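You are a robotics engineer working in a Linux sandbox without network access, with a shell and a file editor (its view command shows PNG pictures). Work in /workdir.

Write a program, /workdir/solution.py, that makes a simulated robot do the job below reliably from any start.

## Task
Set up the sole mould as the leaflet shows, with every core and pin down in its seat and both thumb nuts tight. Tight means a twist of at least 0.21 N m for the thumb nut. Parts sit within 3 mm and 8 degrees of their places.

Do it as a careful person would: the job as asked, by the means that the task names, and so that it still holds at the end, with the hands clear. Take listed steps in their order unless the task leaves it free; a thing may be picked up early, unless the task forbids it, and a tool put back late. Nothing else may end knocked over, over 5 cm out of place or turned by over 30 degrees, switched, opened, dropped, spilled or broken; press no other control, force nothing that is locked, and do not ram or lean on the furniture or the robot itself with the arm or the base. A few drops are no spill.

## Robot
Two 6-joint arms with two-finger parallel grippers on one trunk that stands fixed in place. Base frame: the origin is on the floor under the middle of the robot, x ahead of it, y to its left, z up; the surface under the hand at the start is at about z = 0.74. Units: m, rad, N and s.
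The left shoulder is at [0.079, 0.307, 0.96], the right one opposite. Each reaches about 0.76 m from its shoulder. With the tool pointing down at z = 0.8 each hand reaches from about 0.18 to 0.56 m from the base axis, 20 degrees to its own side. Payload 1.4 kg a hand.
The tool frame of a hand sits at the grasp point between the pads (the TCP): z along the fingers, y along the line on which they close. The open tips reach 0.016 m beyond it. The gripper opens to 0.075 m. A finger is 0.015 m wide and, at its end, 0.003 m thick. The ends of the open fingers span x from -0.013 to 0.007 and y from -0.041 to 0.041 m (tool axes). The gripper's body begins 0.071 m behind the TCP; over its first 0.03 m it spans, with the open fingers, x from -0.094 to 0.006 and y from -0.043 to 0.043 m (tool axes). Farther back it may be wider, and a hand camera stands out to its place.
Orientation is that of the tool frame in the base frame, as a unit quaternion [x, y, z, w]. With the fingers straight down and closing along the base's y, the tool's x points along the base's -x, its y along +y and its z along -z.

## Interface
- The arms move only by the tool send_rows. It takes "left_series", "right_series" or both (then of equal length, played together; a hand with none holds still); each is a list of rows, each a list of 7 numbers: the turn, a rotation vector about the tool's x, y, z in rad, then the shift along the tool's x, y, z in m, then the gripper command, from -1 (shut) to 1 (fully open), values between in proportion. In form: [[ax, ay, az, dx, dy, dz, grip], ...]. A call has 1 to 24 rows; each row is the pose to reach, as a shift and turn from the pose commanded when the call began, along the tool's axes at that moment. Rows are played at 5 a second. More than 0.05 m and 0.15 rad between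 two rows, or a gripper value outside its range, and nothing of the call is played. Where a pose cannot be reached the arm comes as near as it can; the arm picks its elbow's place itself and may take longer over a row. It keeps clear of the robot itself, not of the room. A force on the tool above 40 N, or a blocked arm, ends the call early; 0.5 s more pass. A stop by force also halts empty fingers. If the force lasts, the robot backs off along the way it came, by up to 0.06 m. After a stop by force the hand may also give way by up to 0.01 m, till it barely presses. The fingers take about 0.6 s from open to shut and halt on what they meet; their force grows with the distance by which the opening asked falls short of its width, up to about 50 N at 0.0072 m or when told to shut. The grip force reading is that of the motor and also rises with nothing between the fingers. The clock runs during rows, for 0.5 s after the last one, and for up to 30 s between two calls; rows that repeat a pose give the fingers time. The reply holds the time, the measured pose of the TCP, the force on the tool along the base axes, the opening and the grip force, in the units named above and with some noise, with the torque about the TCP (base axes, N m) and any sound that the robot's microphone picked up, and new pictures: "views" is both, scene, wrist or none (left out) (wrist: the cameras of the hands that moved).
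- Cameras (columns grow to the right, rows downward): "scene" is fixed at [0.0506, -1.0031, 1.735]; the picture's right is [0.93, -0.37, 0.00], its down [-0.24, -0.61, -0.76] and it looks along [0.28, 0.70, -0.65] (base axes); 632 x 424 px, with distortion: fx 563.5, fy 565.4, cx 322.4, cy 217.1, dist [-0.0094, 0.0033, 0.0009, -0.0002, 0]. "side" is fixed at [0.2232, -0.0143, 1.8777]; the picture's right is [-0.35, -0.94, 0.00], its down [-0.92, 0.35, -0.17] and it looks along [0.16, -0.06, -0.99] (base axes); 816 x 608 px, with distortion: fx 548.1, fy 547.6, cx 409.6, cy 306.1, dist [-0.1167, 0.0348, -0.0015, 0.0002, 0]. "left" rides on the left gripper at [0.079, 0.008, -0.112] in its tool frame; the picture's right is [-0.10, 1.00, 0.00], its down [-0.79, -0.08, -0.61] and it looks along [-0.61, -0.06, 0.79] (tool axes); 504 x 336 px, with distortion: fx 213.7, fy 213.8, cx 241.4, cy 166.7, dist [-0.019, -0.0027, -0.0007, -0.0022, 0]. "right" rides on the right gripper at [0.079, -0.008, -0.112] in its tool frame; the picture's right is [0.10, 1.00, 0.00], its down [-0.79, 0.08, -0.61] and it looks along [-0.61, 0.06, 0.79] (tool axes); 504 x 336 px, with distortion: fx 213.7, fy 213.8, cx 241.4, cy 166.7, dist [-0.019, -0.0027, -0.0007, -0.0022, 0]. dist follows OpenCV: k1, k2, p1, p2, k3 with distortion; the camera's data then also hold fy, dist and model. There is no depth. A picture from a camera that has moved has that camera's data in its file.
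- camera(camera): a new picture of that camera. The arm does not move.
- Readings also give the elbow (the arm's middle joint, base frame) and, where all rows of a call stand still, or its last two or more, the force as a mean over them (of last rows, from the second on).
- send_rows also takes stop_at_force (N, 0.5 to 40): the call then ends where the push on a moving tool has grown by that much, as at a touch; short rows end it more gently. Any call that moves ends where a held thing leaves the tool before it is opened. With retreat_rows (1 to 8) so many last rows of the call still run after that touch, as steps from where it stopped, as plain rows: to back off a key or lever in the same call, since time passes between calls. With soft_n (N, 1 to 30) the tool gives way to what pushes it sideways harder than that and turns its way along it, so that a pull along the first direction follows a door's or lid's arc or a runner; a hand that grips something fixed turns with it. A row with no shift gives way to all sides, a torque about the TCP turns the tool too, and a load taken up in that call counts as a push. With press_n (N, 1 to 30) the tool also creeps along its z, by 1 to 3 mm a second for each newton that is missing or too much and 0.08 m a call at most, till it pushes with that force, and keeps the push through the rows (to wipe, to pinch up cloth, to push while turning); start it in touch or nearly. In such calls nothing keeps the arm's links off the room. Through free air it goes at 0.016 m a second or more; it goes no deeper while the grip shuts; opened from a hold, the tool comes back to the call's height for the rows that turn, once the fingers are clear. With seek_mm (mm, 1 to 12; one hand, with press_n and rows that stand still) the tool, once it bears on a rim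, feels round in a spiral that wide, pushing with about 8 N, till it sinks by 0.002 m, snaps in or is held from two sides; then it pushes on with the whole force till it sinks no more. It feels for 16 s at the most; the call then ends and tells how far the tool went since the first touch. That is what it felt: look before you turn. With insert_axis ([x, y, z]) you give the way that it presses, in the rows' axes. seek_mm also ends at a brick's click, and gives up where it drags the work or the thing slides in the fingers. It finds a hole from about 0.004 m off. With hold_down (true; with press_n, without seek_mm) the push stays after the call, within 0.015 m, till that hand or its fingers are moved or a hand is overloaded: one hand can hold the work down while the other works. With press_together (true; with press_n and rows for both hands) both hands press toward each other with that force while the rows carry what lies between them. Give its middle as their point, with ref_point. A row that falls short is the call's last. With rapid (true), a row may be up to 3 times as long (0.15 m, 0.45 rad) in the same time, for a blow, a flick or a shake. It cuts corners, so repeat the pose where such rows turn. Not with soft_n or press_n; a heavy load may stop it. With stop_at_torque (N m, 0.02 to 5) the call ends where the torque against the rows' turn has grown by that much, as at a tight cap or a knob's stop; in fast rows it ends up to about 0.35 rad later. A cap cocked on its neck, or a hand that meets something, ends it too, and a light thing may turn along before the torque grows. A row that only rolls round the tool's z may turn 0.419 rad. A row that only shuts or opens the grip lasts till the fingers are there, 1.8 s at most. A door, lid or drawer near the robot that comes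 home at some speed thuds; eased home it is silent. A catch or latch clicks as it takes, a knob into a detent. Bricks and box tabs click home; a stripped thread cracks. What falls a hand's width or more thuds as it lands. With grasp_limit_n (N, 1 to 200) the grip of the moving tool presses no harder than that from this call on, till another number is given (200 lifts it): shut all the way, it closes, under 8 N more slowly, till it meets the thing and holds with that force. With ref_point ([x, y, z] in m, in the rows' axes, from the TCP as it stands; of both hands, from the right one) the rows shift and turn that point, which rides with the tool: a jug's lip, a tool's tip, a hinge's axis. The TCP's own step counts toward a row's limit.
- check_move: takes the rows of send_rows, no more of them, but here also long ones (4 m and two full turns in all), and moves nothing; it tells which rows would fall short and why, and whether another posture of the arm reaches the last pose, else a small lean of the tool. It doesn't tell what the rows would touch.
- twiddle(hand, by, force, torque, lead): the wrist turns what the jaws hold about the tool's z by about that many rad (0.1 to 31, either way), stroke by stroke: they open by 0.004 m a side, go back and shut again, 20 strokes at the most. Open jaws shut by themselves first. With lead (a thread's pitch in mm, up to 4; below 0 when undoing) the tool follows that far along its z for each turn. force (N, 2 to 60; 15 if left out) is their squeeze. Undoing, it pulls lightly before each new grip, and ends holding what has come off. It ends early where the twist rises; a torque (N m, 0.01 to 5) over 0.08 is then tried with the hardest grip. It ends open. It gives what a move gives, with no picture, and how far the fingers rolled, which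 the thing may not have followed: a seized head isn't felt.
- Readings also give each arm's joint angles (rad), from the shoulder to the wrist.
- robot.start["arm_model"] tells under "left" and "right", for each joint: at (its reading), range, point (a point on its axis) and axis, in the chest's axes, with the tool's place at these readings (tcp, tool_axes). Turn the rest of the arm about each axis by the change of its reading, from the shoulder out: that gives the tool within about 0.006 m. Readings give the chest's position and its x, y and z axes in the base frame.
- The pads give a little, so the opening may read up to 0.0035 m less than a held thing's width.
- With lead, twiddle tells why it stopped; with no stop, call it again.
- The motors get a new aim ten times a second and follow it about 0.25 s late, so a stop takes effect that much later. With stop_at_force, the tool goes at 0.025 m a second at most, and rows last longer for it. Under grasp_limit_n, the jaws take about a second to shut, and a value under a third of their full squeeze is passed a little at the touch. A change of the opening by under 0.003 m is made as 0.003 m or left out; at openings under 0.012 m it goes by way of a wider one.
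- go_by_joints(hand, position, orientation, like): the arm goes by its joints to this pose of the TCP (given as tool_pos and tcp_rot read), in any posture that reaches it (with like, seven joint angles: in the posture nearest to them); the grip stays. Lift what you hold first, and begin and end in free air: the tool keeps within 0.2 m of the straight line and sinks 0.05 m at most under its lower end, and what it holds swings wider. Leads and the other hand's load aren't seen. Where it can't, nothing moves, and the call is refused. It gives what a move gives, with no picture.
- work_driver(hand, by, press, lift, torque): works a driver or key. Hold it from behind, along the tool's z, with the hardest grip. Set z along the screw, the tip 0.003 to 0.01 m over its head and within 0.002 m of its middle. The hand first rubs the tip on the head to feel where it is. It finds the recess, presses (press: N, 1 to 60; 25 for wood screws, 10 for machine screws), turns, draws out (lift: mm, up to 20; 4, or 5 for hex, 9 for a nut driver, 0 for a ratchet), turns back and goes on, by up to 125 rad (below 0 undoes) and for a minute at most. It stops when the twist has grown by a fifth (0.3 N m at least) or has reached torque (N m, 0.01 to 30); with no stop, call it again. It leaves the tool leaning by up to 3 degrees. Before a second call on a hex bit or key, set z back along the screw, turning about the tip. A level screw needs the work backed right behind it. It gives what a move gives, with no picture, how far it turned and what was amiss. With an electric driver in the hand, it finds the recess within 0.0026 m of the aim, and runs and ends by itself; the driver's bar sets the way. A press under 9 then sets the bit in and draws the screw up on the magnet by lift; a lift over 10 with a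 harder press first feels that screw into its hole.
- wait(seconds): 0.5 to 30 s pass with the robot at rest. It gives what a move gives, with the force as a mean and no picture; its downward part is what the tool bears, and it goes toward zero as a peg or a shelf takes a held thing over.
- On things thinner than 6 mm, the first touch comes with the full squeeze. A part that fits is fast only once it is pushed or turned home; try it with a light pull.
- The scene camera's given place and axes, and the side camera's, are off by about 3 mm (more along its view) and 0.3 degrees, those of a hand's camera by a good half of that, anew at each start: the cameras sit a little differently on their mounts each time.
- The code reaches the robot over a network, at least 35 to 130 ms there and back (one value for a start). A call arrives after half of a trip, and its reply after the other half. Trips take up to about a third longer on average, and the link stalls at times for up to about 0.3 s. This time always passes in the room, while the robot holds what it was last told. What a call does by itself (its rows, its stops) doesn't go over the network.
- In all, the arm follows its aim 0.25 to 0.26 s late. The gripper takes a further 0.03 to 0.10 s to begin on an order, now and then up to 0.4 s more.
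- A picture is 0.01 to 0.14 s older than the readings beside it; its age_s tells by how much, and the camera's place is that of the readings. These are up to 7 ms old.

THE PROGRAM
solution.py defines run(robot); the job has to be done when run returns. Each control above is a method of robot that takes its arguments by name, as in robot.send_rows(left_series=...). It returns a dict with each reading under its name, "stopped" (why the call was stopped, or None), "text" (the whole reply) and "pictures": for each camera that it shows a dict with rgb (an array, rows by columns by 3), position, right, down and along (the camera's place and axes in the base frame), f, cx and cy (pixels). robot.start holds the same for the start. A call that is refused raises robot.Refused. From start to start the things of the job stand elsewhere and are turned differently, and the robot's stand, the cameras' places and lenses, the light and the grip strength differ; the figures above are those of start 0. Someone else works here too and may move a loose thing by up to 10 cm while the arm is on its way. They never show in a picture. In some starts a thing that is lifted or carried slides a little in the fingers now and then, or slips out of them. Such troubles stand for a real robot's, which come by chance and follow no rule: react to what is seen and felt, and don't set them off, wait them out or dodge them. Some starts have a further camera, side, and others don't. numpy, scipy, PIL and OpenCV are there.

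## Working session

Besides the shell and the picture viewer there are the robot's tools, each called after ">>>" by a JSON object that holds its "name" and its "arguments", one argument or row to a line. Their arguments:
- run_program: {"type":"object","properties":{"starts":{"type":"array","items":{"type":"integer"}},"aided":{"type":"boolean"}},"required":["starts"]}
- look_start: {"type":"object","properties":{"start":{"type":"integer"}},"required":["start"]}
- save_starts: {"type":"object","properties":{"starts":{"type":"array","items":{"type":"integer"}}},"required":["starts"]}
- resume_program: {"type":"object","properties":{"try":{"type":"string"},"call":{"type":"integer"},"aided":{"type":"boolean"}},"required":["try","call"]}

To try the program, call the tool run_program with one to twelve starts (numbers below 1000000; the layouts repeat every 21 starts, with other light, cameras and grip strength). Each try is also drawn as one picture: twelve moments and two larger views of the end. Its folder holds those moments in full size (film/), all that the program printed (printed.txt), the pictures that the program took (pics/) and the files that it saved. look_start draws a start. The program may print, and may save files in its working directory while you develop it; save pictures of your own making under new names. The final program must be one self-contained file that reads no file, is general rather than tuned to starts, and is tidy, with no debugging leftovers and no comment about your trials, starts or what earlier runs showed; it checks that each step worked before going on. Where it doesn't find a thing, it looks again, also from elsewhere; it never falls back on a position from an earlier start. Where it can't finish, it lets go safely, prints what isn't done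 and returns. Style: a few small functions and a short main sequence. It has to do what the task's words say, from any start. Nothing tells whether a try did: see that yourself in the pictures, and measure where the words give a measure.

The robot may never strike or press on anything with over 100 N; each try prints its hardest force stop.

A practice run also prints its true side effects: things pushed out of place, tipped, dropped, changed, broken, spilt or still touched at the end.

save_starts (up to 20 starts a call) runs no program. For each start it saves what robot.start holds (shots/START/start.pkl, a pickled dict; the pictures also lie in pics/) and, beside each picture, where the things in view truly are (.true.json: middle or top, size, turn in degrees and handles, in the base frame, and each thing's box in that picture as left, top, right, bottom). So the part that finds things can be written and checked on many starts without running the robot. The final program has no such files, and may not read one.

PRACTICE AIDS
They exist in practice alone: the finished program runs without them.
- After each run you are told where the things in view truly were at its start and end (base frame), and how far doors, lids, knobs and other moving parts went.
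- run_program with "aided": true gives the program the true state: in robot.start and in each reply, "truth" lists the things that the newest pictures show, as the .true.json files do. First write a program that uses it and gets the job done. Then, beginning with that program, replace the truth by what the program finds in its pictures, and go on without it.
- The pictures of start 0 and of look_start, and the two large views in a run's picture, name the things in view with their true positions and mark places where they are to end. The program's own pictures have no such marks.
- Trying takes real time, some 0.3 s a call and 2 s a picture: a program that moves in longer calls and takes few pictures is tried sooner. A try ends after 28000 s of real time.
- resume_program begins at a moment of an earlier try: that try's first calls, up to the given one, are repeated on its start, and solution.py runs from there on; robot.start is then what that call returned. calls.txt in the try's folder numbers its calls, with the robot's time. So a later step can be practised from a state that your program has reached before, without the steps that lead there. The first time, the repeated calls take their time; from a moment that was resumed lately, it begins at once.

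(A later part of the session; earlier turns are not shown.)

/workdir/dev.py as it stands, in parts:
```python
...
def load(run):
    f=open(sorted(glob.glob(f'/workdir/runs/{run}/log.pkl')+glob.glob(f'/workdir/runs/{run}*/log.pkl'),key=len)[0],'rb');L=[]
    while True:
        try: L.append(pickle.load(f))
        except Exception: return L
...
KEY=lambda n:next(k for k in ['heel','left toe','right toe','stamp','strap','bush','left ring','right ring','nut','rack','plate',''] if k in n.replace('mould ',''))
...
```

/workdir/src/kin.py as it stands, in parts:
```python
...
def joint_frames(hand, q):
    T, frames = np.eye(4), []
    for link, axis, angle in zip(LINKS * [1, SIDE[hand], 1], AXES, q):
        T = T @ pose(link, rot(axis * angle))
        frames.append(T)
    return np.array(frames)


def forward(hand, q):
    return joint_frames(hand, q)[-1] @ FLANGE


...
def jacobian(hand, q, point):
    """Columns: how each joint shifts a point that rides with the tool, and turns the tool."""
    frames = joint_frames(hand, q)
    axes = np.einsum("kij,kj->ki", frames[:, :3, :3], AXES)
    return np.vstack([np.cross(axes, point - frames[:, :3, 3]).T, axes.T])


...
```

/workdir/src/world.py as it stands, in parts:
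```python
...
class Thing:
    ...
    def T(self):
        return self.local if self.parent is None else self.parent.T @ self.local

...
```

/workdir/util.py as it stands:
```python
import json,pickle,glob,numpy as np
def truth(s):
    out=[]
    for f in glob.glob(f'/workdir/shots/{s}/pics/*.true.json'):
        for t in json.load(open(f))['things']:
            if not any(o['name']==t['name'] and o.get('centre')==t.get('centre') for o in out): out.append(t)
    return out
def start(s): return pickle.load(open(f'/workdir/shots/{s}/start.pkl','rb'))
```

```bash
cd /workdir; cat src/arm.py src/plan.py
```

```text
# ---------------------------------------------------------------- moving an arm

STIFFNESS = np.array([80, 80, 80, 10, 10, 10.0])
BAND = np.array([8.5, 14, 19, 21, 18, 14]) / 1000     # how far friction makes a joint trail its aim
BAND_PER_REACH = np.array([0, 0.04, 0, 0, 0, 0])
SAG = np.array([0, -4.5, -4, -1, 0, 0]) / 1000
BACKLASH = np.array([2, 0.5, 0.5, 1, 1.5, 1]) / 1000
KICK = np.array([2.15, 1.8, 2.0, 1.8, 1.65, 1.95])     # a short kick of so many bands just stirs a joint
KICK_GAIN = np.array([0.3, 0.5, 0.5, 0.25, 0.27, 0.33])
KICK_SCATTER = np.array([2.5, 5, 7, 3, 2, 1.5]) / 1000
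WIDEST = 0.075


class Arm:
    """An arm: its readings, the model of their errors, and its moves."""

    def __init__(self, world, hand, slots):
        self.world, self.robot, self.hand, self.slots = world, world.robot, hand, slots
        self.base = LINKS[0] * [1, SIDE[hand], 1]
        self.errors = np.r_[np.zeros(22), -10, np.zeros(6), -3, -1.5, -0.7, -1.3, -2.5, -1.3, np.zeros(6)] / 1000
        self.held, self.grasp, self.jaws, self.squeeze, self.play = None, None, WIDEST, 200, np.zeros(6)
        start = self.robot.start
        self.q = self.aim = joints_from_reading(hand, start["arm_model"][hand]["at"])
        self.opening = start[hand + "_grip_width"]
        view = View(start["pictures"][hand])
        self.given_mount = inv(forward(hand, self.q)) @ view.T
        self.mount = true_mount(view, self.given_mount, self.opening)

    def model(self, q, play=0):
        """The true pose of the tool at these readings, and how it depends on the errors: those of the joints,
        the stand and the tool, the play in the gears, and a rest that holds only near the present posture."""
        x = self.errors
        by_joint = np.hstack([np.eye(6), np.diag(np.sin(q)), np.diag(np.cos(q))])
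        q = q + by_joint @ x[:18] + play * x[29:35]
        T = forward(self.hand, q)
        J = jacobian(self.hand, q, T[:3, 3])
        A = np.hstack([J @ by_joint, lever(T[:3, 3] - self.base)[:, :5], np.kron(np.eye(2), T[:3, :3]), J * play, np.eye(6)])
        return twist(np.r_[x[18:23], 0], self.base) @ twist(x[35:], T[:3, 3]) @ T @ pose(x[23:26], rot(x[26:29])), A

    @property
    def T(self):
        return self.model(self.q, self.play)[0]

    @property
    def place(self):
        return self.T[:3, 3]

    def solve(self, T):
        """The readings at which the tool truly has this pose."""
        q = inverse(self.hand, T)
        for _ in range(3):
            q = inverse(self.hand, forward(self.hand, q) @ inv(self.model(q)[0]) @ T)
        return q

    def solve_near(self, T):
        """Like solve, but draws the pose toward the arm's base until it is within reach."""
        inward = (self.base - T[:3, 3]) * [1, 1, 0]
        for share in np.arange(0, 0.3, 0.004):
            q = self.solve(pose(inward * share) @ T)
            if q[2] > Q_MIN[2] + 0.08:
                break
        return np.clip(q, Q_MIN, Q_MAX)

    def band(self, q):
        return BAND + BAND_PER_REACH * np.linalg.norm(forward(self.hand, q)[:2, 3] - self.base[:2])

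    def take_reading(self, q):
        keep = np.exp(-np.linalg.norm(q - self.q) / 0.7)
        self.errors[35:] *= keep
        self.world.blur(self.slots[35:], keep, SCATTER * (1 - keep ** 2))
        self.q, self.play = q, np.clip((self.aim - self.rest(q)) / self.band(q), -1, 1)

    def take_reply(self, reply):
        self.take_reading(read_joints(self.hand, reply))
        self.opening = reply[self.hand + "_grip_width"]
        slack = jacobian(self.hand, self.q, self.place) * BACKLASH / 2
        self.world.blur(self.slots[35:], 1, slack @ slack.T)
        note("state", hand=self.hand, q=self.q, aim=self.aim, tool=self.T, rest=self.rest(self.q), held=self.held and self.held.name, opening=self.opening)  # dev

    def picture(self):
        view = View(self.robot.camera(camera=self.hand)["pictures"][self.hand])
        self.take_reading(inverse(self.hand, view.T @ inv(self.given_mount)))
        view.T = self.T @ self.mount
        view.blocked = hand_mask(view, self.T, self.opening)
        return view

    def rest(self, q, push=0.0):
        """The aim at which the joints just bear the load at q, and push the tool down with some force."""
        tool = forward(self.hand, q)
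        torque = -jacobian(self.hand, q, tool[:3, 3])[2] * push
        if self.held:
            torque += jacobian(self.hand, q, (tool @ self.held.local)[:3, 3])[2] * self.held.kind.mass * 9.81
        return q + SAG + torque / STIFFNESS

    def anchor(self):
        """Aims at where the arm stands, so that the commanded pose is known again."""
        self.aim = np.clip(self.q, Q_MIN, Q_MAX)
        T = forward(self.hand, self.aim)
        self.take_reply(self.robot.go_by_joints(hand=self.hand, position=T[:3, 3].tolist(),
                                                orientation=Rotation.from_matrix(T[:3, :3]).as_quat().tolist()))

    def send(self, aims):
        """Plays joint aims, one a row."""
        aims = np.clip(aims, Q_MIN, Q_MAX)
        note("send", hand=self.hand, aims=aims, q=self.q)  # dev
        for first in range(0, len(aims), 24):
            back = inv(forward(self.hand, self.aim))
            steps = [back @ forward(self.hand, q) for q in aims[first:first + 24]]
            rows = [[*rotvec(D[:3, :3]).tolist(), *D[:3, 3].tolist(), min(2 * float(self.jaws) / WIDEST - 1, 1)] for D in steps]
            reply = self.robot.send_rows(**{self.hand + "_series": rows}, rapid=True, grasp_limit_n=self.squeeze)
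            self.aim = aims[first:first + 24][-1]
            self.take_reply(reply)
            if reply["stopped"] or "out of reach" in reply["text"]:
                self.anchor()
                why = reply["stopped"] or "out of reach"
                raise (Slip if "left the tool" in why else Trouble)(why)

    def follow(self, path, push=0.0):
        """Goes through joint angles, with the aim ahead by what friction and load take."""
        aims, way, last = [], np.zeros(6), self.q
        for q in path:
            way, last = np.clip(way + (q - last) / 0.005, -1, 1), q
            aims.append(self.rest(q, push) + way * self.band(q))
        self.send(aims + aims[-1:])

    def swing(self, goal):
        """Goes by the joints, without dipping under the lower end of the way."""
        ends = [forward(self.hand, q)[:3, 3] for q in (self.q, goal)]
        rows = max(np.abs(goal - self.q).max() / 0.16, np.linalg.norm(ends[1] - ends[0]) / 0.028)
        path = [self.q + (goal - self.q) * share for share in eased(rows)]
        for q in path:
            place = forward(self.hand, q)[:3, 3]
            q[1] += max(0, min(ends[0][2], ends[1][2]) - place[2]) / min(jacobian(self.hand, q, place)[2, 1], -0.2)
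        self.follow(path)

    def glide(self, T, step=0.012, push=0.0):
        """Takes the tool to a pose along a straight line."""
        start = self.T
        motion = difference(T, start)
        rows = max(np.linalg.norm(motion[:3]) / step, np.linalg.norm(motion[3:]) / 0.15)
        self.follow([self.solve_near(twist(motion * share, start[:3, 3]) @ start) for share in eased(rows)], push)

    def nudge(self, dq, extra):
        """Moves joints by less than their friction band, with a short kick."""
        rest, band = self.rest(self.q), np.sign(dq) * self.band(self.q)
        self.send([rest - 0.8 * band, rest + KICK * band + dq / KICK_GAIN + extra, rest - 0.8 * band, rest + dq / 2])

    def wiggle(self, T, push):
        """Presses toward a pose, with the joints rocking so that they don't stick."""
        q = self.solve(T)
        aim = self.rest(q, push) + np.clip((q - self.q) / 0.005, -1, 1) * self.band(q)
        rock = [BAND * [1, 0, 1, 1, 1, 1] * np.cos(k * np.pi / 2 + np.array([0, 0, 1.5, 1.5, 0, 1])) for k in range(8)]
        self.send([*(aim + np.array(rock)), aim])

    def set_jaws(self, opening, squeeze=200):
        self.jaws, self.squeeze = opening, squeeze
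        self.send([self.rest(self.q)] * 4)


def eased(rows):
    """Shares of a way that starts and ends gently."""
    count = int(rows) + 3
    return 0.5 - 0.5 * np.cos(np.pi * np.arange(1, count + 1) / count)


# ---------------------------------------------------------------- choosing grips and viewpoints

PAD = np.array([0.0005, 0, 0.008])
LEANS = np.arange(1, 47, 3) * DEG
CARRY = TABLE + 0.1
HOVER = 0.005


@dataclass
class Carry:
    """A way to move a part: the arm, its grip, the pose of the tool on the part, and the seat that the part ends in."""
    arm: Arm
    grip: tuple
    hold: np.ndarray
    goal: Thing
    cost: float


def hold_pose(kind, grip, lean):
    """The pose of the tool on a part."""
    R = tool_turn(grip[2], lean)
    return pose([*(grip[:2] - (R @ PAD)[:2]), kind.tips - (FINGER[1:5] @ R[2]).min()], R)


@lru_cache
def hand_points(opening):
    """Points on the fingers, the gripper's body and the camera, in the tool frame."""
    finger = np.vstack([np.linspace(a, b, 8) for a, b in zip(FINGER, np.roll(FINGER, -1, 0))]) + [0, opening / 2, 0]
    body = list(product(np.linspace(-0.094, 0.006, 8), np.linspace(0, 0.05, 5), [-0.068]))
    camera = list(product([0.06, 0.08, 0.109], np.linspace(0, 0.032, 5), [-0.086, -0.11, -0.135]))
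    half = np.vstack([finger, body, camera])
    return np.vstack([half, half * [1, -1, 1]])


def is_clear(tool, heights, opening):
    points = apply(tool, hand_points(opening))
    return np.all(points[:, 2] > height_at(heights, points) + 0.001)


def strain(arm, tool, heights, opening, lift=0.0):
    """How awkward it is to reach a tool pose and to lift from there; infinite where the hand would touch something."""
    if leeway(inverse(arm.hand, pose((arm.base - tool[:3, 3]) * 0.04) @ tool)) < -0.02 or not is_clear(tool, heights, opening):
        return np.inf
    room = leeway(arm.solve(pose(UP * lift) @ tool))
    return 0.05 / room ** 2 if room > 0.1 else np.inf


def open_width(grip):
    return min(grip[3] + 0.018, WIDEST)


def best_carry(world, start, goal, heights):
    """The least awkward way to take a part from a pose to a seat with one grip, or None."""
    kind, found = goal.kind, []
    for arm, lean in product(world.arms, LEANS):
        holds = [hold_pose(kind, grip, lean) for grip in kind.grips]
        taking = [strain(arm, start @ hold, heights, open_width(grip)) for grip, hold in zip(kind.grips, holds)]
        if min(taking) == np.inf:
            continue
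        setting = [strain(arm, goal.T @ hold, heights, grip[3] + 0.01, min(kind.depth, 0.02) + HOVER) for grip, hold in zip(kind.grips, holds)]
        for i, k in product(range(len(holds)), repeat=2):
            if i == k or kind.round:
                cost = taking[i] / 2 + setting[k] + ((lean + 0.2) / 0.6) ** 2 + (3 if kind is STAMP else 0.05) * (i != k)
                found.append((cost, arm, kind.grips[i], holds[i], kind.grips[k][2] - kind.grips[i][2]))
    cost, arm, grip, hold, turn = min(found, key=lambda way: way[0], default=[np.inf] * 5)
    return Carry(arm, grip, hold, replace(goal, local=goal.local @ flat(yaw=turn)), cost) if cost < np.inf else None


def clear_spot(world, heights):
    """A free place on the table in front of the plate, where both arms reach."""
    room = cv2.distanceTransform(np.uint8(heights < TABLE + 0.001), cv2.DIST_L2, 5) * CELL
    wish = [world.plate.place[0] - 0.225, 0]
    cost = np.linalg.norm(GRID - wish, axis=2) - 3 * np.minimum(room, 0.085)
    return GRID[np.unravel_index(np.argmin(cost), cost.shape)]


def stops(world, part, heights):
    """Seats where a part may be left, to be taken up with another grip."""
    spot = flat(*clear_spot(world, heights), TABLE, yaw_of(world.plate.T))
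    yaws = np.array([0] if part.kind.round else [0, 30, -30, 60, -60]) * DEG
    return [part.hole] if part.hole else [Thing(part.name, part.kind, None, spot @ flat(yaw=yaw)) for yaw in yaws]


def plan_carry(world, part, seat):
    """The next carry that brings a part toward its seat, or None."""
    heights = world.heights([part])
    direct = best_carry(world, part.T, seat, heights)
    if direct and direct.cost < 4:
        return direct
    ways = [(direct.cost if direct else np.inf, direct)]
    for stop in stops(world, part, heights):
        first, second = best_carry(world, part.T, stop, heights), best_carry(world, stop.T, seat, heights)
        if first and second:
            ways.append((0.3 * first.cost + second.cost + 1, first))
    return min(ways, key=lambda way: way[0])[1]


def viewpoints(arm, point, distance):
    """Joint angles from which a hand's camera sees a point, the steepest views first."""
    found, aim = [], arm.mount[:3, :3] @ [0, -0.15, 1]
    for heading, lean in product(np.arange(-150, 151, 15) * DEG, np.arange(-35, 30, 7) * DEG):
        R = tool_turn(heading, lean)
        tool = pose(point - R @ (aim * distance + arm.mount[:3, 3]), R)
        tool[2, 3] = max(tool[2, 3], CARRY)
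        q = inverse(arm.hand, tool)
        if leeway(q) > 0.12 and tool[0, 3] > 0.28 and tool[1, 3] * SIDE[arm.hand] > -0.15:
            found.append(((R @ aim)[2] + 0.05 * abs(q[5]), q))
    return [q for _, q in sorted(found, key=lambda view: view[0])]
```

```bash
cd /workdir; cat src/job.py
```

```text
# ---------------------------------------------------------------- finding things

def rise(arm, height=CARRY):
    if arm.place[2] < height - 0.015:
        arm.glide(pose(UP * (height - arm.place[2])) @ arm.T)


def park(arm):
    home = inverse(arm.hand, pose([0.3, 0.42 * SIDE[arm.hand], TABLE + 0.19], tool_turn(0, 0)))
    if np.abs(arm.q - home).max() > 0.1:
        rise(arm)
        arm.swing(home)


def travel(world, arm, q):
    """Takes an arm to a posture above the things, with the other arm out of its way."""
    for other in world.arms:
        if other is not arm:
            park(other)
    rise(arm)
    arm.swing(q)


def hover_over(world, arm, tool, height=CARRY):
    travel(world, arm, arm.solve_near(pose(UP * (height - tool[2, 3])) @ tool))


def recognise(world, arm, view, things):
    """Searches a hand's picture for the things whose place isn't known."""
    for thing in things:
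        if thing.local is None:
            A = arm.model(arm.q)[1][3:5]
            tilt = np.sqrt(np.max(A @ world.P[np.ix_(arm.slots, arm.slots)] @ A.T))
            for T in world.detect(view, thing, tilt, 0.45):
                world.put(thing, T, 0.01)
                if not (thing.kind.twin and may_be_twin(view, thing.kind, T)) and world.sight(arm, view, thing, world.covers(view)):
                    break
                thing.local = None


def survey(world, arm, point, things, choice=0):
    views = viewpoints(arm, np.r_[point[:2], TABLE], 0.3)
    if views:
        arm.jaws = WIDEST
        travel(world, arm, views[choice * 7 % len(views)])
        recognise(world, arm, world.look(arm)[0], things)


def nearer_arm(world, place):
    return min(world.arms, key=lambda arm: np.linalg.norm(arm.base[:2] - place[:2]))


def heading_to(arm, place):
    return np.arctan2(*(place - arm.base)[1::-1])


def locate(world, thing):
    """Finds a thing anew: where a fixed camera suggests, else by looking over the whole table."""
    thing.parent = thing.local = None
    for choice in range(2):
        for name in set(world.robot.start["pictures"]) - set(SIDE):
            view = View(world.robot.camera(camera=name)["pictures"][name])
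            for T in world.detect(view, thing, 0.005, np.inf)[:1]:
                survey(world, nearer_arm(world, T[:3, 3]), T[:3, 3], [thing], choice)
            if thing.known:
                return
        for point in np.array(list(product([0.62, 0.4], [0.28, 0, -0.36]))):
            survey(world, nearer_arm(world, point), point, [thing], choice)
            if thing.known:
                return
    raise Trouble("it is nowhere to be seen")


def calibrate(world, arm):
    """Looks at the plate from several sides, to learn the errors of an arm."""
    side, count = SIDE[arm.hand], 0
    for x, y, z, heading, lean in [(-10, 3, 15, -20, 0), (-6, 3, 10, 75, -15), (-2, 2, 9, -20, 35), (-8, 5, 10, -120, -10)]:
        place = world.plate.place + np.array([x, y * side, z]) / 100 + UP * PLATE_TOP
        travel(world, arm, arm.solve_near(pose(place, tool_turn(heading * side * DEG, lean * DEG))))
        count += world.plate in world.look(arm)[1]
    if count < 2:
        raise Trouble(f"the {arm.hand} hand doesn't see the plate")


# ---------------------------------------------------------------- taking and setting down

def best_step(J, error):
    """The joint steps that leave the least error, given how unsure a step of each joint is."""
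    options = []
    for chosen in map(np.array, product((0, 1), repeat=6)):
        A = J * chosen
        dq = np.linalg.solve(A.T @ A + np.eye(6) / 0.1 ** 2, A.T @ error)
        options.append((np.sum((error - A @ dq) ** 2) + np.sum((A * KICK_SCATTER) ** 2) / 2 + 9e9 * (not chosen.any()), dq))
    return min(options, key=lambda option: option[0])[1]


def trim(arm, measure, weights, tries=12):
    """Nudges an arm until the weighted error that measure gives is within one. Tells whether it got there."""
    extra = np.zeros((2, 6))
    for _ in range(tries):
        point, error = measure()
        note("trim", error=error, weighted=weights @ error)  # dev
        if np.abs(weights @ error).max() < 1:
            return True
        dq = best_step(weights @ jacobian(arm.hand, arm.q, point), weights @ error)
        dq = np.clip(dq, np.minimum(Q_MIN + 0.05 - arm.q, 0), np.maximum(Q_MAX - 0.05 - arm.q, 0))
        before, way = arm.q, (np.int32(dq > 0), np.arange(6))
        if np.abs(dq).max() > 0.03:
            dq *= min(1, 0.15 / np.abs(dq).max())
            arm.follow([before + dq * share for share in eased(0)])
        else:
            arm.nudge(dq, extra[way] * (dq != 0))
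            note("nudge", dq=dq, got=arm.q - before, extra=extra[way] * (dq != 0), hand=arm.hand, q=before, held=arm.held and arm.held.name)  # dev
            extra[way] += np.clip((dq - (arm.q - before)) / KICK_GAIN / 2, -0.01, 0.01) * (dq != 0)
    return False


def confirm(world, arm, part):
    """Makes sure with a hand's camera that a part still lies where it did."""
    carrier = part.parent or part
    view, seen = world.look(arm)
    if carrier not in seen:
        carrier.local = None
        recognise(world, arm, view, [carrier])
        raise Trouble("it is not where it was")


def take(world, part, carry):
    arm = carry.arm
    arm.jaws, tool = open_width(carry.grip), part.T @ carry.hold
    hover_over(world, arm, tool)
    for height in (0.028, 0):
        confirm(world, arm, part)
        arm.glide(pose(UP * height) @ part.T @ carry.hold)

    def measure():
        confirm(world, arm, part)
        return arm.place, difference(part.T @ carry.hold, arm.T)

    axes = np.array([np.cross(tool[:3, 1], UP), tool[:3, 1], UP])
    trim(arm, measure, np.kron(np.eye(2), axes) / np.array([[0.0025, 0.0025, 0.002, 0.025, 0.03, 0.04]]).T, 8)
    arm.set_jaws(0)
    if abs(arm.opening - carry.grip[3]) > 0.005:
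        arm.set_jaws(open_width(carry.grip))
        raise Trouble("the jaws didn't close on it")
    world.look(arm)
    local = inv(arm.T) @ part.T
    local[1, 3] -= apply(local, [*carry.grip[:2], part.kind.tips + 0.005])[1]
    if part.parent is world.rack:
        world.put(world.rack, world.rack.T, 0.003)
    part.parent, part.local, arm.held, arm.grasp = arm, local, part, local
    note("took", thing=part.name, local=local)  # dev
    arm.glide(pose(UP * 0.025) @ arm.T, 0.004)
    check_hold(world, arm)
    rise(arm, CARRY + 0.01)


def check_hold(world, arm):
    """Looks at the things round a hand, and at how its part sits in the fingers by now."""
    part = arm.held
    view, _ = world.look(arm)
    if arm.opening < 0.004:
        raise Slip("it slipped out of the fingers")
    T = arm.T @ arm.grasp
    centre, edges = T[:3, 3], view.edges(part.kind.layers, T, world.floor(T[:3, 3]))
    axes = lever(centre - apply(arm.T, PAD)) @ np.kron(np.eye(2), arm.T[:3, :3])
    near = fit_edges(view, edges, centre, axes * [0.0007, 0.0004, 0.0007, 0.01, 0.015, 0.01], (3, 2, 2))
    far = search_edges(view, edges, centre, axes * [0.004, 0.0004, 0.004, 0.01, 0.08, 0.01], 1000)
    note("inhand", thing=part.name, near=near.share, far=far.share, length=near.length, a=near.motion, b=far.motion)  # dev
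    if far.share > max(near.share + 0.2, 0.55) and far.length > 0.7 * near.length:
        part.local = arm.grasp = inv(arm.T) @ twist(far.motion, centre) @ T
        note("slid", thing=part.name, near=near.share, far=far.share, by=far.motion)  # dev
    elif near.share > 0.45 and not part.kind.round:
        part.local = inv(arm.T) @ twist(near.motion, centre) @ T


def bring(world, arm, goal):
    """Carries the held part to above its goal, keeping it on this side of the plate's far edge."""
    part, plate = arm.held, world.plate.T
    beyond = apply(inv(plate) @ part.T, lifted(part.kind.layers[0].outlines[0], 0))[:, 1].max() - 0.125
    if beyond > 0:
        arm.glide(pose(-plate[:3, 1] * beyond) @ arm.T, 0.02)
    hover_over(world, arm, goal.T @ inv(part.local), CARRY + 0.01)
    check_hold(world, arm)


def let_go(arm):
    arm.held = None
    arm.set_jaws(arm.opening + 0.012)


def lay_down(world, arm, goal):
    """Sets the held part on the table."""
    part = arm.held
    arm.glide(pose(UP * 0.012) @ goal.T @ inv(part.local))
    arm.glide(pose(UP * -0.003) @ goal.T @ inv(part.local), 0.004)
    T = part.T
    world.put(part, flat(*T[:2, 3], TABLE, yaw_of(T)))
    let_go(arm)
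    rise(arm)


# ---------------------------------------------------------------- seating a part

def lead_error(part, seat, height=0.0):
    """The leading point of a held part, and how it has to move to stand so high over its seat."""
    lead = pose(part.kind.lead)
    now = part.T @ lead
    return now[:3, 3], difference(pose(UP * height) @ seat.T @ lead, now)


def enter(world, arm, seat):
    """Lines the held part up over its seat and lowers it by the shoulder alone, so that no other joint can jump."""
    part, depth = arm.held, seat.kind.depth
    arc = jacobian(arm.hand, arm.solve(seat.T @ inv(part.local)), apply(seat.T, part.kind.lead + UP * depth))[:3, 1]
    shear = np.eye(6)
    shear[:2, 2] = -arc[:2] / arc[2]

    def measure():
        check_hold(world, arm)
        point, error = lead_error(part, seat, depth)
        return point, error + np.r_[arc / arc[2] * HOVER, 0, 0, 0]

    arm.glide(pose(arc / arc[2] * HOVER + UP * depth) @ seat.T @ inv(part.local))
    yaw = 0.1 if part.kind.round else 0.008 if depth > 0.02 else 0.02
    trim(arm, measure, shear / np.array([[0.0006, 0.0006, 0.0035, 0.025, 0.025, yaw]]).T)
    fall = lead_error(part, seat, depth - 0.007)[1][2]
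    arm.follow([arm.q + np.eye(6)[1] * fall / arc[2] * share for share in eased(2)], 0.5)


def insert(world, arm, seat):
    """Puts the held part down in its seat and lets go."""
    part = arm.held
    for _ in range(4):
        enter(world, arm, seat)
        note("lowered", thing=part.name, error=lead_error(part, seat)[1])  # dev
        for push in (2, 5, 8):
            arm.wiggle(pose(UP * lead_error(part, seat)[1][2]) @ arm.T, push)
            check_hold(world, arm)
            error = lead_error(part, seat)[1]
            note("pushed", thing=part.name, error=error)  # dev
            if -error[2] < 0.002 and np.linalg.norm(error[:2]) < 0.003:
                part.parent, part.local = seat.parent, seat.local
                let_go(arm)
                return
            if -error[2] > seat.kind.depth - 0.002:
                break
        arm.glide(pose(UP * (seat.kind.depth + 0.012 + error[2])) @ arm.T, 0.006)
    raise Trouble("it doesn't go into its seat")


def drag(world, part):
    """Draws a part that no grip reaches nearer, with the shut fingers laid over its far edge."""
    arm = nearer_arm(world, part.place)
    heading, heights = heading_to(arm, part.place), world.heights([part])
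    away = rot(UP * heading)[:, 0]
    pull = away * min(0.62 - (part.place - arm.base) @ away, -0.03)

    def tool(R, height=0.0):
        tip = FINGER[3:5].mean(0) * [1, np.sign(-R[2, 1]), 1]
        return pose(part.place + away * 0.016 + UP * (part.kind.layers[0].top + height) - R @ tip, R)

    turns = [tool_turn(heading, 67 * DEG) @ rot(UP * roll) for roll in (np.pi / 2, -np.pi / 2)]
    turns = [R for R in turns if all(is_clear(pose(pull * k) @ tool(R, 0.002), heights, 0) for k in (0, 0.5, 1))]
    if not turns:
        raise Trouble("no grip reaches it")
    arm.jaws = 0
    hover_over(world, arm, tool(turns[0]))
    for height, push in ((0.025, 0), (0.01, 0), (-0.002, 1.5)):
        world.look(arm)
        arm.glide(tool(turns[0], height), 0.008, push)
    world.look(arm)  # dev
    arm.glide(pose(pull) @ tool(turns[0], -0.002), 0.008, 1.5)
    world.put(part, pose(pull) @ part.T, 0.01)
    world.look(arm)  # dev
    survey(world, arm, part.place, [part])
    confirm(world, arm, part)


def fit_part(world, part, seat):
    """Takes a part one step toward its seat."""
    if not (part.parent or part).known:
        locate(world, part.parent or part)
    carry = plan_carry(world, part, seat)
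    if carry is None:
        return drag(world, part)
    note("plan", thing=part.name, hand=carry.arm.hand, grip=carry.grip, hold=carry.hold, cost=carry.cost, final=carry.goal.parent is world.plate)  # dev
    take(world, part, carry)
    bring(world, carry.arm, carry.goal)
    if carry.goal.parent is None:
        return lay_down(world, carry.arm, carry.goal)
    insert(world, carry.arm, carry.goal)
    world.look(carry.arm)  # dev
    rise(carry.arm)
    world.look(carry.arm)


# ---------------------------------------------------------------- turning the nuts

PITCH = 0.00125
SWEEP = 98 * DEG
TIGHT = 0.55


def withstands_twist(arm):
    """Twists the nut between the jaws with a firm grip, and tells whether it no longer gives."""
    arm.set_jaws(0)
    for _ in range(6):
        before = arm.q[5]
        arm.send([arm.rest(arm.q) + np.eye(6)[5] * (BAND + TIGHT / STIFFNESS)] * 3)
        note("twist", turned=arm.q[5] - before, lag=arm.aim - arm.q)  # dev
        if (arm.q[5] - before) * STIFFNESS[5] > 0.4 * TIGHT:
            return False
    return True


def tighten(world, nut):
    """Spins a nut down its stud, stroke by stroke with a light grip, and then twists it tight."""
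    arm = nearer_arm(world, nut.place)
    outward = heading_to(arm, nut.place)

    def tool(turn):
        seat = flat(*nut.place[:2], TABLE + PLATE_TOP + RING_TOP + 0.002)
        return seat @ hold_pose(NUT, (0, 0, outward + turn), 12 * DEG)

    def stroke(start, end, push=0.0):
        arm.follow([arm.solve_near(tool(start + (end - start) * share)) for share in eased(abs(end - start) / 0.26)], push)

    def measure():
        world.look(arm)
        return arm.place, difference(tool(SWEEP), arm.T)

    arm.jaws = 0.046
    hover_over(world, arm, tool(SWEEP))
    world.look(arm)
    arm.glide(tool(SWEEP))
    for _ in range(25):
        trim(arm, measure, np.diag(1 / np.array([0.0025, 0.0025, 0.0025, 0.04, 0.04, 0.3])), 4)
        tight = False
        with suppress(Slip):
            tight = withstands_twist(arm)
            if not tight:
                arm.set_jaws(0, 12)
                stroke(SWEEP, -SWEEP, 1)
        note("stroke", torque=(arm.aim - arm.q - BAND)[5] * STIFFNESS[5], opening=arm.opening)  # dev
        arm.set_jaws(0.046)
        if tight:
            return rise(arm)
        nut.local = flat(*nut.local[:2, 3], max(nut.local[2, 3] - PITCH * SWEEP / np.pi, PLATE_TOP + RING_TOP))
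        stroke(np.angle(complex(arm.T[1, 1], -arm.T[0, 1]) * np.exp(-1j * outward)), SWEEP)
    raise Trouble("it doesn't get tight")


def fill(world, seat):
    loose = [part for part in world.parts if part.kind is seat.kind and part.parent is not world.plate]
    part = min(loose, key=lambda part: part.place[0] if part.known else np.inf)
    for _ in range(5):
        try:
            if part.parent is not world.plate:
                fit_part(world, part, seat)
            if part.parent is world.plate:
                if part.kind is NUT:
                    tighten(world, part)
                return
        except Trouble as trouble:
            note("trouble", thing=part.name, text=str(trouble))  # dev
            for arm in world.arms:
                if arm.held:
                    let_go(arm)
                    part.parent = part.local = None


def run(robot):
    robot = logged(robot)  # dev
    world = World(robot)
    for arm in world.arms:
        arm.anchor()
    locate(world, world.plate)
    for arm in world.arms[::-1]:
        calibrate(world, arm)
        survey(world, arm, [0.55, 0.33 * SIDE[arm.hand]], world.things)
    for seat in world.seats:
        fill(world, seat)
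    for arm in world.arms:
        park(arm)
```

```bash
cd /workdir; cat dev.py ed.py; ls exp runs | head -80; cat exp/plans.py
```

```text
import sys,os,glob,json,pickle,time
sys.path.insert(0,'/workdir')
from util import *
for _f in ('kin','log','shapes','vision','world','arm','plan','job'):
    if os.path.exists(f'/workdir/src/{_f}.py'): exec(compile(open(f'/workdir/src/{_f}.py').read(),f'src/{_f}.py','exec'))
np.set_printoptions(suppress=True,linewidth=200,precision=4)
def raw(v): return np.clip(v.rgb,0,255).astype(np.uint8)
def ortho(v,T,xr,yr,res):
    xs=np.arange(xr[0],xr[1],res);ys=np.arange(yr[1],yr[0],-res)
    X,Y=np.meshgrid(xs,ys)
    uv=v.project(apply(T,np.stack([X,Y,0*X],-1))).astype(np.float32)
    return cv2.remap(raw(v),uv[...,0],uv[...,1],cv2.INTER_CUBIC)
def save(name,im,k=1):
    if k!=1: im=cv2.resize(im,None,fx=k,fy=k,interpolation=cv2.INTER_CUBIC if k>1 else cv2.INTER_AREA)
    cv2.imwrite(f'/workdir/v/{name}.png',im[...,::-1] if im.ndim==3 else im)
def grid(ims,n):
    ims=list(ims)
    while len(ims)%n: ims.append(np.zeros_like(ims[0]))
    return np.vstack([np.hstack(ims[i:i+n]) for i in range(0,len(ims),n)])
def load(run):
    f=open(sorted(glob.glob(f'/workdir/runs/{run}/log.pkl')+glob.glob(f'/workdir/runs/{run}*/log.pkl'),key=len)[0],'rb');L=[]
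    while True:
        try: L.append(pickle.load(f))
        except Exception: return L
gam=lambda im,g=0.6:(255*(im/255.)**g).astype(np.uint8)
def draw(v,E,k=3,g=0.7,col=(255,0,0),im=None):
    if im is None: im=cv2.resize(gam(raw(v),g),None,fx=k,fy=k,interpolation=cv2.INTER_CUBIC)
    at=v.project(E[:,:3]);at=at[lookup(v.blocked,at)==0]
    for u in np.rint((at+0.5)*k-0.5).astype(int):
        if 0<=u[0]<im.shape[1] and 0<=u[1]<im.shape[0]: im[u[1]:u[1]+1+(k>3),u[0]:u[0]+1+(k>3)]=col
    return im
class Fake:
    def __init__(s,st): s.start=st
def true_world(s):
    w=World(Fake(start(s)));w.put(w.plate,flat(0.579,-0.05,TABLE,-np.pi/2));tr=truth(s)
    key=lambda n:'heel' if 'heel' in n else 'nut' if 'nut' in n else n.replace('mould ','')
    for t in w.things[1:]:
        if t.parent is None:
            for o in tr:
                if key(o['name'])==key(t.name): w.put(t,flat(*o['centre'][:2],TABLE,o['yaw']*DEG));tr.remove(o);break
    return w
def lean_of(H): return np.arctan2(-H[2,0],-H[2,2])/DEG
def fmt(x,k=1000,d=1): return '['+' '.join(f'{v*k:.{d}f}' for v in x)+']'
def xyz(T): return fmt(T[:3,3])+f' yaw {np.arctan2(T[1,0],T[0,0])/DEG:.0f} tilt {np.arccos(np.clip(T[2,2],-1,1))/DEG:.1f}'
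def story(run,a=0,b=10**9,kinds=None,L=None):
    for n,g,r,c in L or load(run):
        if not a<=c<=b: continue
        if r and r.get('stopped'): print(c,'STOPPED',r['stopped'])
        if r and n!='start':
            for k in r:
                if 'sound' in k or 'heard' in k: print(c,k,r[k])
        if kinds and n not in kinds.split(): continue
        if n=='learn': print(c,n,g['thing'],f"sur {g['surprise']:.0f} sh {g['share']:.2f} len {g['length']:.0f}",fmt(g['motion']))
        elif n=='state': print(c,n,g['hand'][0],fmt(g['tool'][:3,3]),'q',fmt(g['q'],1000,0),'lag',fmt(g['aim']-g['rest'],1000,0),f"{g['opening']*1000:.1f}")
        elif n=='plan': print(c,n,g['thing'],g['hand'],f"lean {lean_of(g['hold']):.0f} head {g['grip'][2]/DEG:.0f} cost {g['cost']:.1f}",g['final'])
        elif n=='look': print(c,n,g['hand'],g['seen'])
        elif r is None and n!='send':
            print(c,n,*[f'{k}='+(xyz(v) if getattr(v,'shape',0)==(4,4) else fmt(v) if isinstance(v,np.ndarray) else f'{v:.3g}' if isinstance(v,float) else str(v)) for k,v in g.items() if k not in('weighted','q','hand','held')])
KINDS={t.name:t.kind for t in list_seats(None,None)};KINDS.update({'plate':PLATE,'pin rack':RACK})
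def looks(run,L=None):
    out={};pic=None
    for n,g,r,c in L or load(run):
        if n=='camera': pic=r['pictures'][g['camera']];tr=r.get('truth')
        if n=='look': out[c]=dict(g,pic=pic,truth=tr,c=c)
    return out
def view_of(g):
    v=View(g['pic']);v.T=g['cam'];v.blocked=hand_mask(v,g['tool'],g['opening']);return v
def overlay(g,k=2,crop=None,lines=True,gm=0.7):
    v=view_of(g);im=cv2.resize(gam(g['pic']['rgb'],gm),None,fx=k,fy=k,interpolation=cv2.INTER_CUBIC)
    if lines:
        for n,T in g['things'].items(): draw(v,v.edges(KINDS[n].layers,T),k,im=im,col=(0,255,255) if n==g['held'] else (255,0,0))
    if crop: im=np.ascontiguousarray(im[crop[1]*k:crop[3]*k,crop[0]*k:crop[2]*k])
    cv2.putText(im,str(g['c']),(3,16),0,0.6,(255,255,0),2);return im
KEY=lambda n:next(k for k in ['heel','left toe','right toe','stamp','strap','bush','left ring','right ring','nut','rack','plate',''] if k in n.replace('mould ',''))
MID={'heel':(0,-0.0005,.0105),'left toe':(0,0,.0095),'right toe':(0,0,.0095),'stamp':(0,0,.0145),'strap':(0,0,.015),'bush':(0,0,.014),'left ring':(0,-0.0018,.009),'right ring':(0,-0.0018,.009),'nut':(0,0,.0075),'rack':(0,0,0.01)}
def true_of(g,name,T=None):
    T=g['things'][name] if T is None else T;p=apply(flat(0.579,-0.05,TABLE,-np.pi/2)@inv(g['things']['plate'])@T,MID[KEY(name)]);C=[o for o in g['truth'] or [] if KEY(o['name'])==KEY(name) and 'centre' in o]
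    if C:
        o=min(C,key=lambda o:np.linalg.norm(o['centre']-p));return o,np.array(o['centre'])-p
    return None,None
def heldstory(run,L=None,a=0,b=10**9):
    last=None;LK=looks(run,L)
    for c,g in LK.items():
        if g['held'] and a<=c<=b:
            o,d=true_of(g,g['held']);T=g['things'][g['held']]
            if g['held']!=last: print();print(g['held'],end=': ');prev=None
            last=g['held']
            if o is None: print(c,'none',end=' | ');continue
            cur=np.r_[d*1000,(o['tilt']-np.arccos(min(1,T[2,2]))/DEG)/1.5]
            if prev is None or np.abs(cur-prev).max()>1.3: print(c,fmt(d),f"t{o['tilt']:.0f}/{np.arccos(min(1,T[2,2]))/DEG:.0f}",end=' | ');prev=cur
    print()
def slides(run,L=None,thr=1.5):
    """true in-hand change from the first picture after the grasp"""
    L=L or load(run);LK=looks(run,L);took=[(c,g) for n,g,r,c in L if n=='took']
    for c0,t in took:
        out=[];prev=None
        for c,g in LK.items():
            if c<c0: continue
            if c>c0 and g['held']!=t['thing']: break
            if g['q'][2]<-0.98: continue
            T=g['tool']@t['local'];o,d=true_of(g,t['thing'],T)
            if o is None or np.linalg.norm(d)>0.03: continue
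            dy=(o['yaw']-yaw_of(T)/DEG+180)%360-180
            cur=np.r_[d*1000,(o['tilt']-np.arccos(min(1,T[2,2]))/DEG)/1.5]
            if prev is None or np.abs(cur-prev).max()>thr: out.append(f"{c} z{T[2,3]*1000:.0f} {fmt(d,1000,0)} t{o['tilt']:.0f}/{np.arccos(min(1,T[2,2]))/DEG:.0f}");prev=cur
        print(KEY(t['thing']),' | '.join(out[:6]))
def troubles(pat,extra='slid'):
    for d in sorted(glob.glob(f'/workdir/runs/{pat}_start*'),key=lambda d:int(d.split('start')[-1].split('_')[0])):
        L=load(d.split('/')[-1]);out=[];last=None
        for n,g,r,c in L:
            t=None
            if r and n!='start' and r.get('heard'): t=f"<{r['heard']}>"
            if n=='trouble': t=f"{KEY(g['thing'])}: {g['text'].split('): ')[-1][:28]}"
            if n=='slid' and 'slid' in extra: t=f"SLID {KEY(g['thing'])} {g['near']:.2f}>{g['far']:.2f} {fmt(g['by'],1000,0)}"
            if t: out.append(f'{c}' if t==last else f'| {c} {t}');last=t
        print(d.split('/')[-1],*out)
def sub(f,a,b,n=1):
    p=f'/workdir/src/{f}.py';s=open(p).read()
    assert s.count(a)>=1,(f,a)
    assert n==0 or s.count(a)==n,(f,a,s.count(a))
    open(p,'w').write(s.replace(a,b))
def fn(f,name,new):
    """replaces a function or method"""
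    import ast
    p=f'/workdir/src/{f}.py';s=open(p).read();L=s.split('\n')
    N=[n for n in ast.walk(ast.parse(s)) if isinstance(n,(ast.FunctionDef,ast.ClassDef)) and n.name==name]
    assert len(N)==1,(name,len(N));n=N[0]
    a=min([n.lineno]+[d.lineno for d in n.decorator_list])-1;b=n.end_lineno
    if not new:
        while L[a-1]=='': a-=1
    open(p,'w').write('\n'.join(L[:a]+(new.strip('\n').split('\n') if new else [])+L[b:]))
exp:
a3.py
all_items.pkl
avg.py
ba.py
ba2.py
base.py
c1.py
cal_items.pkl
cores.py
e1.py
e2.py
e3.py
e4.py
err.py
err2.py
finger.py
finger2.py
fric.py
geo1.py
plans.py
plate.py
plate2.py
plate_avg.npy
plate_items.pkl
plate_th.npy
poses.pkl
rack.py
ring.py
rows.pkl
side_avg.npy

runs:
003_start2
004_start0
005_start2
005_start32
005_start9
006_start1
006_start7
007_start3
007_start5
008_start12
008_start4
008_start6
009_start12
009_start4
009_start6
010_start0
010_start10
010_start14
010_start2
010_start4
010_start6
011_start0
011_start1
011_start10
011_start12
011_start14
011_start2
011_start3
011_start4
011_start5
011_start6
011_start7
011_start9
exec(open('/workdir/dev.py').read())
for s in STARTS:
    w=true_world(s);out=[];t0=time.time()
    for seat in w.seats:
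        part=min([p for p in w.parts if p.kind is seat.kind and p.parent is not w.plate],key=lambda p:p.place[0]);o=''
        for _ in range(3):
            c=plan_carry(w,part,seat)
            if c is None:
                o+='X';a=(part.place-w.arms[0].base)*[1,1,0];w.put(part,pose(a*(0.635/np.linalg.norm(a)-1))@part.T);continue
            o+=f"{c.arm.hand[0]}{lean_of(c.hold):.0f}({c.cost:.1f})";part.parent,part.local=c.goal.parent,c.goal.local
            if part.parent is w.plate: break
        part.parent,part.local=seat.parent,seat.local;out.append(o)
    print(s,' '.join(out),f'{time.time()-t0:.0f}s')
```

View /workdir/start0/pics/000_side.png

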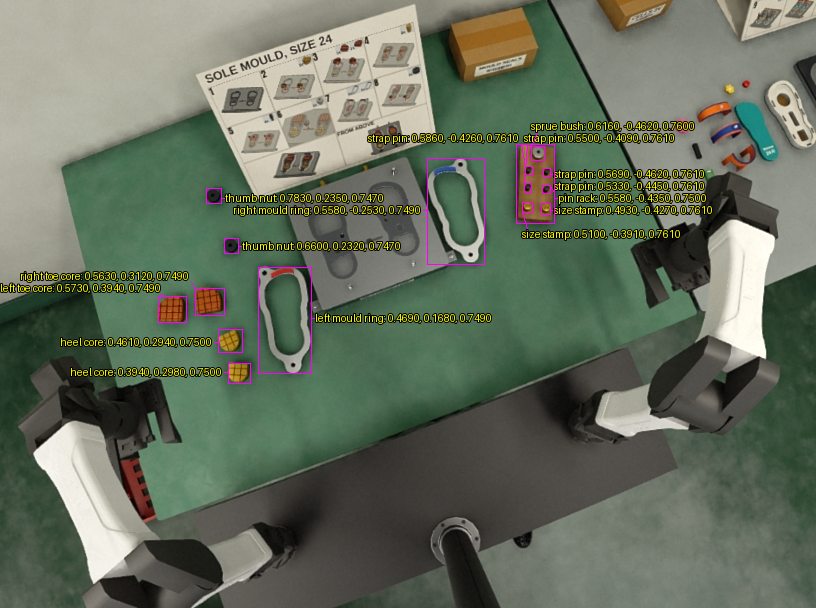

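```bash
cd /workdir; python3 - <<'E'
exec(open('dev.py').read())
for run in ['011_start2','011_start5','011_start12','011_start10']:
    L=load(run);out=[];X=[]
    for n,g,r,c in L:
        if n=='send_rows': rep=r
        if n=='state': st=g
        if n=='twist':
            h=st['hand'];fr=joint_frames(h,st['q']);T=forward(h,st['q']);J=jacobian(h,st['q'],T[:3,3])
            tau=J.T@np.r_[rep[h+'_ft_force'],rep[h+'_moment']]
            X.append((g['lag'][5],tau[5]))
            if g['turned']<0.036: out.append(f"{c}:{g['turned']*1000:.0f}/{tau[5]:.2f}/z{st['tool'][2,3]*1000:.0f}/g{rep[h+'_grasp_force']:.0f}")
    X=np.array(X);print(run,'K fit',np.polyfit(X[:,0],X[:,1],1),'ratio',X[:,1].sum()/X[:,0].sum(),'free tau',np.median(X[X[:,0]<0.025,1]));print('  ',*out[:26])
E
```

```text
011_start2 K fit [-9.3592  0.0582] ratio -7.644760834026313 free tau -0.14784625103191254
   568:14/-0.46/z809/g51 569:18/-0.37/z809/g51 570:23/-0.33/z808/g51 584:17/-0.57/z802/g52 585:12/-0.55/z802/g51 586:14/-0.44/z802/g51 587:14/-0.40/z803/g51 588:13/-0.41/z803/g51 589:15/-0.34/z803/g51 718:12/-0.41/z807/g51 719:15/-0.50/z807/g51 720:11/-0.55/z807/g51 721:11/-0.47/z807/g51 722:10/-0.48/z807/g51 723:8/-0.60/z807/g51
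011_start5 K fit [-6.0495 -0.0873] ratio -8.431774119548255 free tau -0.18395941042542888
   551:32/-0.39/z808/g51 560:27/-0.15/z805/g51 567:19/-0.48/z808/g52 568:32/-0.38/z808/g52 575:26/-0.44/z808/g52 582:25/-0.50/z808/g52 589:17/-0.54/z808/g52 590:20/-0.44/z809/g52 591:25/-0.45/z808/g52 598:15/-0.49/z809/g52 599:10/-0.45/z808/g52 600:16/-0.56/z808/g52 601:17/-0.54/z808/g53 602:21/-0.51/z808/g52 603:21/-0.52/z808/g52 751:28/-0.39/z807/g52 767:26/-0.27/z806/g52 783:25/-0.40/z807/g51 791:24/-0.30/z807/g52 807:28/-0.17/z807/g52 815:18/-0.21/z808/g52 816:19/-0.16/z808/g52 817:34/-0.16/z808/g52 825:31/-0.28/z807/g51 833:30/-0.39/z807/g52 841:18/-0.44/z807/g52
011_start12 K fit [-14.904    0.4226] ratio -2.9301055260811117 free tau 0.1549527543515251
   577:33/-0.35/z808/g53 592:27/-0.39/z808/g53 614:28/-0.34/z808/g53 629:27/-0.27/z808/g53 637:20/-0.44/z808/g54 638:19/-0.46/z808/g54 639:21/-0.38/z808/g53 640:28/-0.39/z808/g53 648:20/-0.48/z808/g53 649:22/-0.48/z808/g53 659:21/-0.13/z807/g53 660:20/-0.14/z807/g52 661:18/-0.18/z807/g53 662:23/-0.05/z808/g53 670:8/-0.47/z808/g53 671:11/-0.59/z808/g53 672:11/-0.53/z808/g53 673:13/-0.59/z808/g52 674:15/-0.53/z808/g52 675:17/-0.49/z808/g52 839:36/0.12/z802/g53 1007:25/-0.03/z810/g53 1021:23/-0.41/z808/g53 1031:11/-0.47/z808/g53 1032:7/-0.38/z808/g53 1033:11/-0.26/z808/g53
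011_start10 K fit [-7.4068  0.0671] ratio -5.682386375581367 free tau -0.2361443801468418
   557:26/-0.48/z808/g51 567:23/-0.18/z808/g51 577:12/-0.17/z808/g51 578:17/-0.31/z807/g51 579:16/-0.18/z807/g52 580:16/-0.04/z807/g51 581:19/-0.08/z807/g51 582:27/-0.21/z807/g51 597:30/-0.27/z807/g51 611:22/-0.55/z806/g50 622:7/-0.54/z808/g51 623:8/-0.65/z808/g51 624:9/-0.62/z808/g51 625:6/-0.55/z808/g51 626:11/-0.60/z808/g50 627:10/-0.67/z808/g51 837:8/-0.21/z805/g51 838:8/-0.35/z805/g51 839:7/-0.31/z805/g51 840:7/-0.34/z805/g51 841:7/-0.26/z805/g52 842:7/-0.31/z805/g51
```

```bash
cd /workdir; cat >> dev.py <<'E'
def runs_of(pat): return [d.split('/')[-1] for d in sorted(glob.glob(f'/workdir/runs/{pat}_start*'),key=lambda d:int(d.split('start')[-1].split('_')[0]))]
def entries(pat):
    """per part: pushes of each entry"""
    for run in runs_of(pat):
        out='';n_trim=0
        for n,g,r,c in load(run):
            if n=='took': out+=' '+KEY(g['thing']).split()[-1][:2]+':';n_trim=0
            if n=='trim': n_trim+=1
            if n=='lowered': out+=f'({n_trim})';n_trim=0
            if n=='pushed': out+='p'
        print(run,out,c)
E
python3 - <<'E'
exec(open('dev.py').read())
entries('011')
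E
```

```text
011_start0  he:(3)p he: to: to:(12)p to: to: st:(2)p st:(2)p st:(5)p st:(4)p st:(1)ppp(1)p st:(1)p bu:(1)p ri:(12)p(8)p ri:(2)ppp(2)p nu:(6)p nu: nu:(3)p 1679
011_start1  he:(4)p he: he:(12)p(6)p to: to:(6)p st:(3)p st:(8)p st:(2)p st:(3)p st:(3)p st:(1)p bu:(1)p ri:(3)p ri:(2)p nu:(3)p 966
011_start2  he:(1)p he: he:(3)p to:(2)p to: to:(5)p st:(1)p st:(2)p st:(2)p st:(2)p st:(3)p st:(4)p bu:(3)p ri:(2)p ri:(2)p nu:(1)p nu:(1)p 726
011_start3  he:(2)p he: he:(4)p to:(6)p to: to:(4)p st:(5)p st:(3)p st:(2)p st:(3)p st:(4)p st:(3)p bu:(2)p ri:(2)p ri:(3)p nu:(2)p nu:(2)pp 731
011_start4  he:(3)p he: he:(3)p to:(4)p to: to:(2)p st:(3)p st:(4)p st:(1)p st:(1)p st: st:(3)p bu:(5)p ri:(12)p(12)ppp(12)ppp(12)p nu:(5)p nu:(5)p 1369
011_start5  he:(1)p he: he:(3)p to:(5)p to: to:(6)p st:(2)p st:(2)p st:(2)p st:(1)p st:(1)p st:(5)p bu:(3)p ri:(2)p ri:(3)p nu:(4)p nu:(3)p(3)p 873
011_start6  he:(1)p he: he:(3)p to:(1)p to: to:(5)p st:(8)ppp(12)ppp st:(3)p st:(7)p st:(3)p st:(5)p st:(4)p bu:(1)p ri:(4)p ri:(2)p nu:(2)p nu:(3)p 773
011_start7  he:(10)p he:(8)p to: to:(3)p to: to: to:(4)p st:(12)p st:(4)p st:(2)p st:(2)p st:(1)p st:(2)p bu:(3)p ri:(12)ppp(12)p(12)ppp ri:(4)p 726
011_start9  he:(2)p he:(2)p to:(4)p to: to:(3)p st:(1)p st:(3)p st:(1)p st:(1)p st:(1)p st:(2)p bu: ri:(7)p ri:(2)p nu:(4)p nu:(3)p(2)p(2)p(2)p 865
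011_start10  he:(6)p he: he:(1)p to:(2)p to: to:(2)p st:(2)p st:(1)p st:(1)p st:(2)p st:(5)p st:(1)p bu:(1)p ri:(2)p ri:(1)p nu:(2)p nu:(2)p 845
011_start12  he:(3)p he: he:(3)p to:(3)p to: to:(3)p st:(3)p st:(3)p st:(4)p st:(3)p st:(3)p st:(1)p bu:(3)p ri:(2)p ri:(7)p nu:(1)p nu:(1)p 1039
011_start14  he:(1)p he: he:(3)p to:(4)p to: to:(4)p st:(3)p st:(2)p st:(1)p st:(2)p st:(2)p st:(7)p bu:(3)p ri:(5)p ri:(2)p nu:(4)p 656
```

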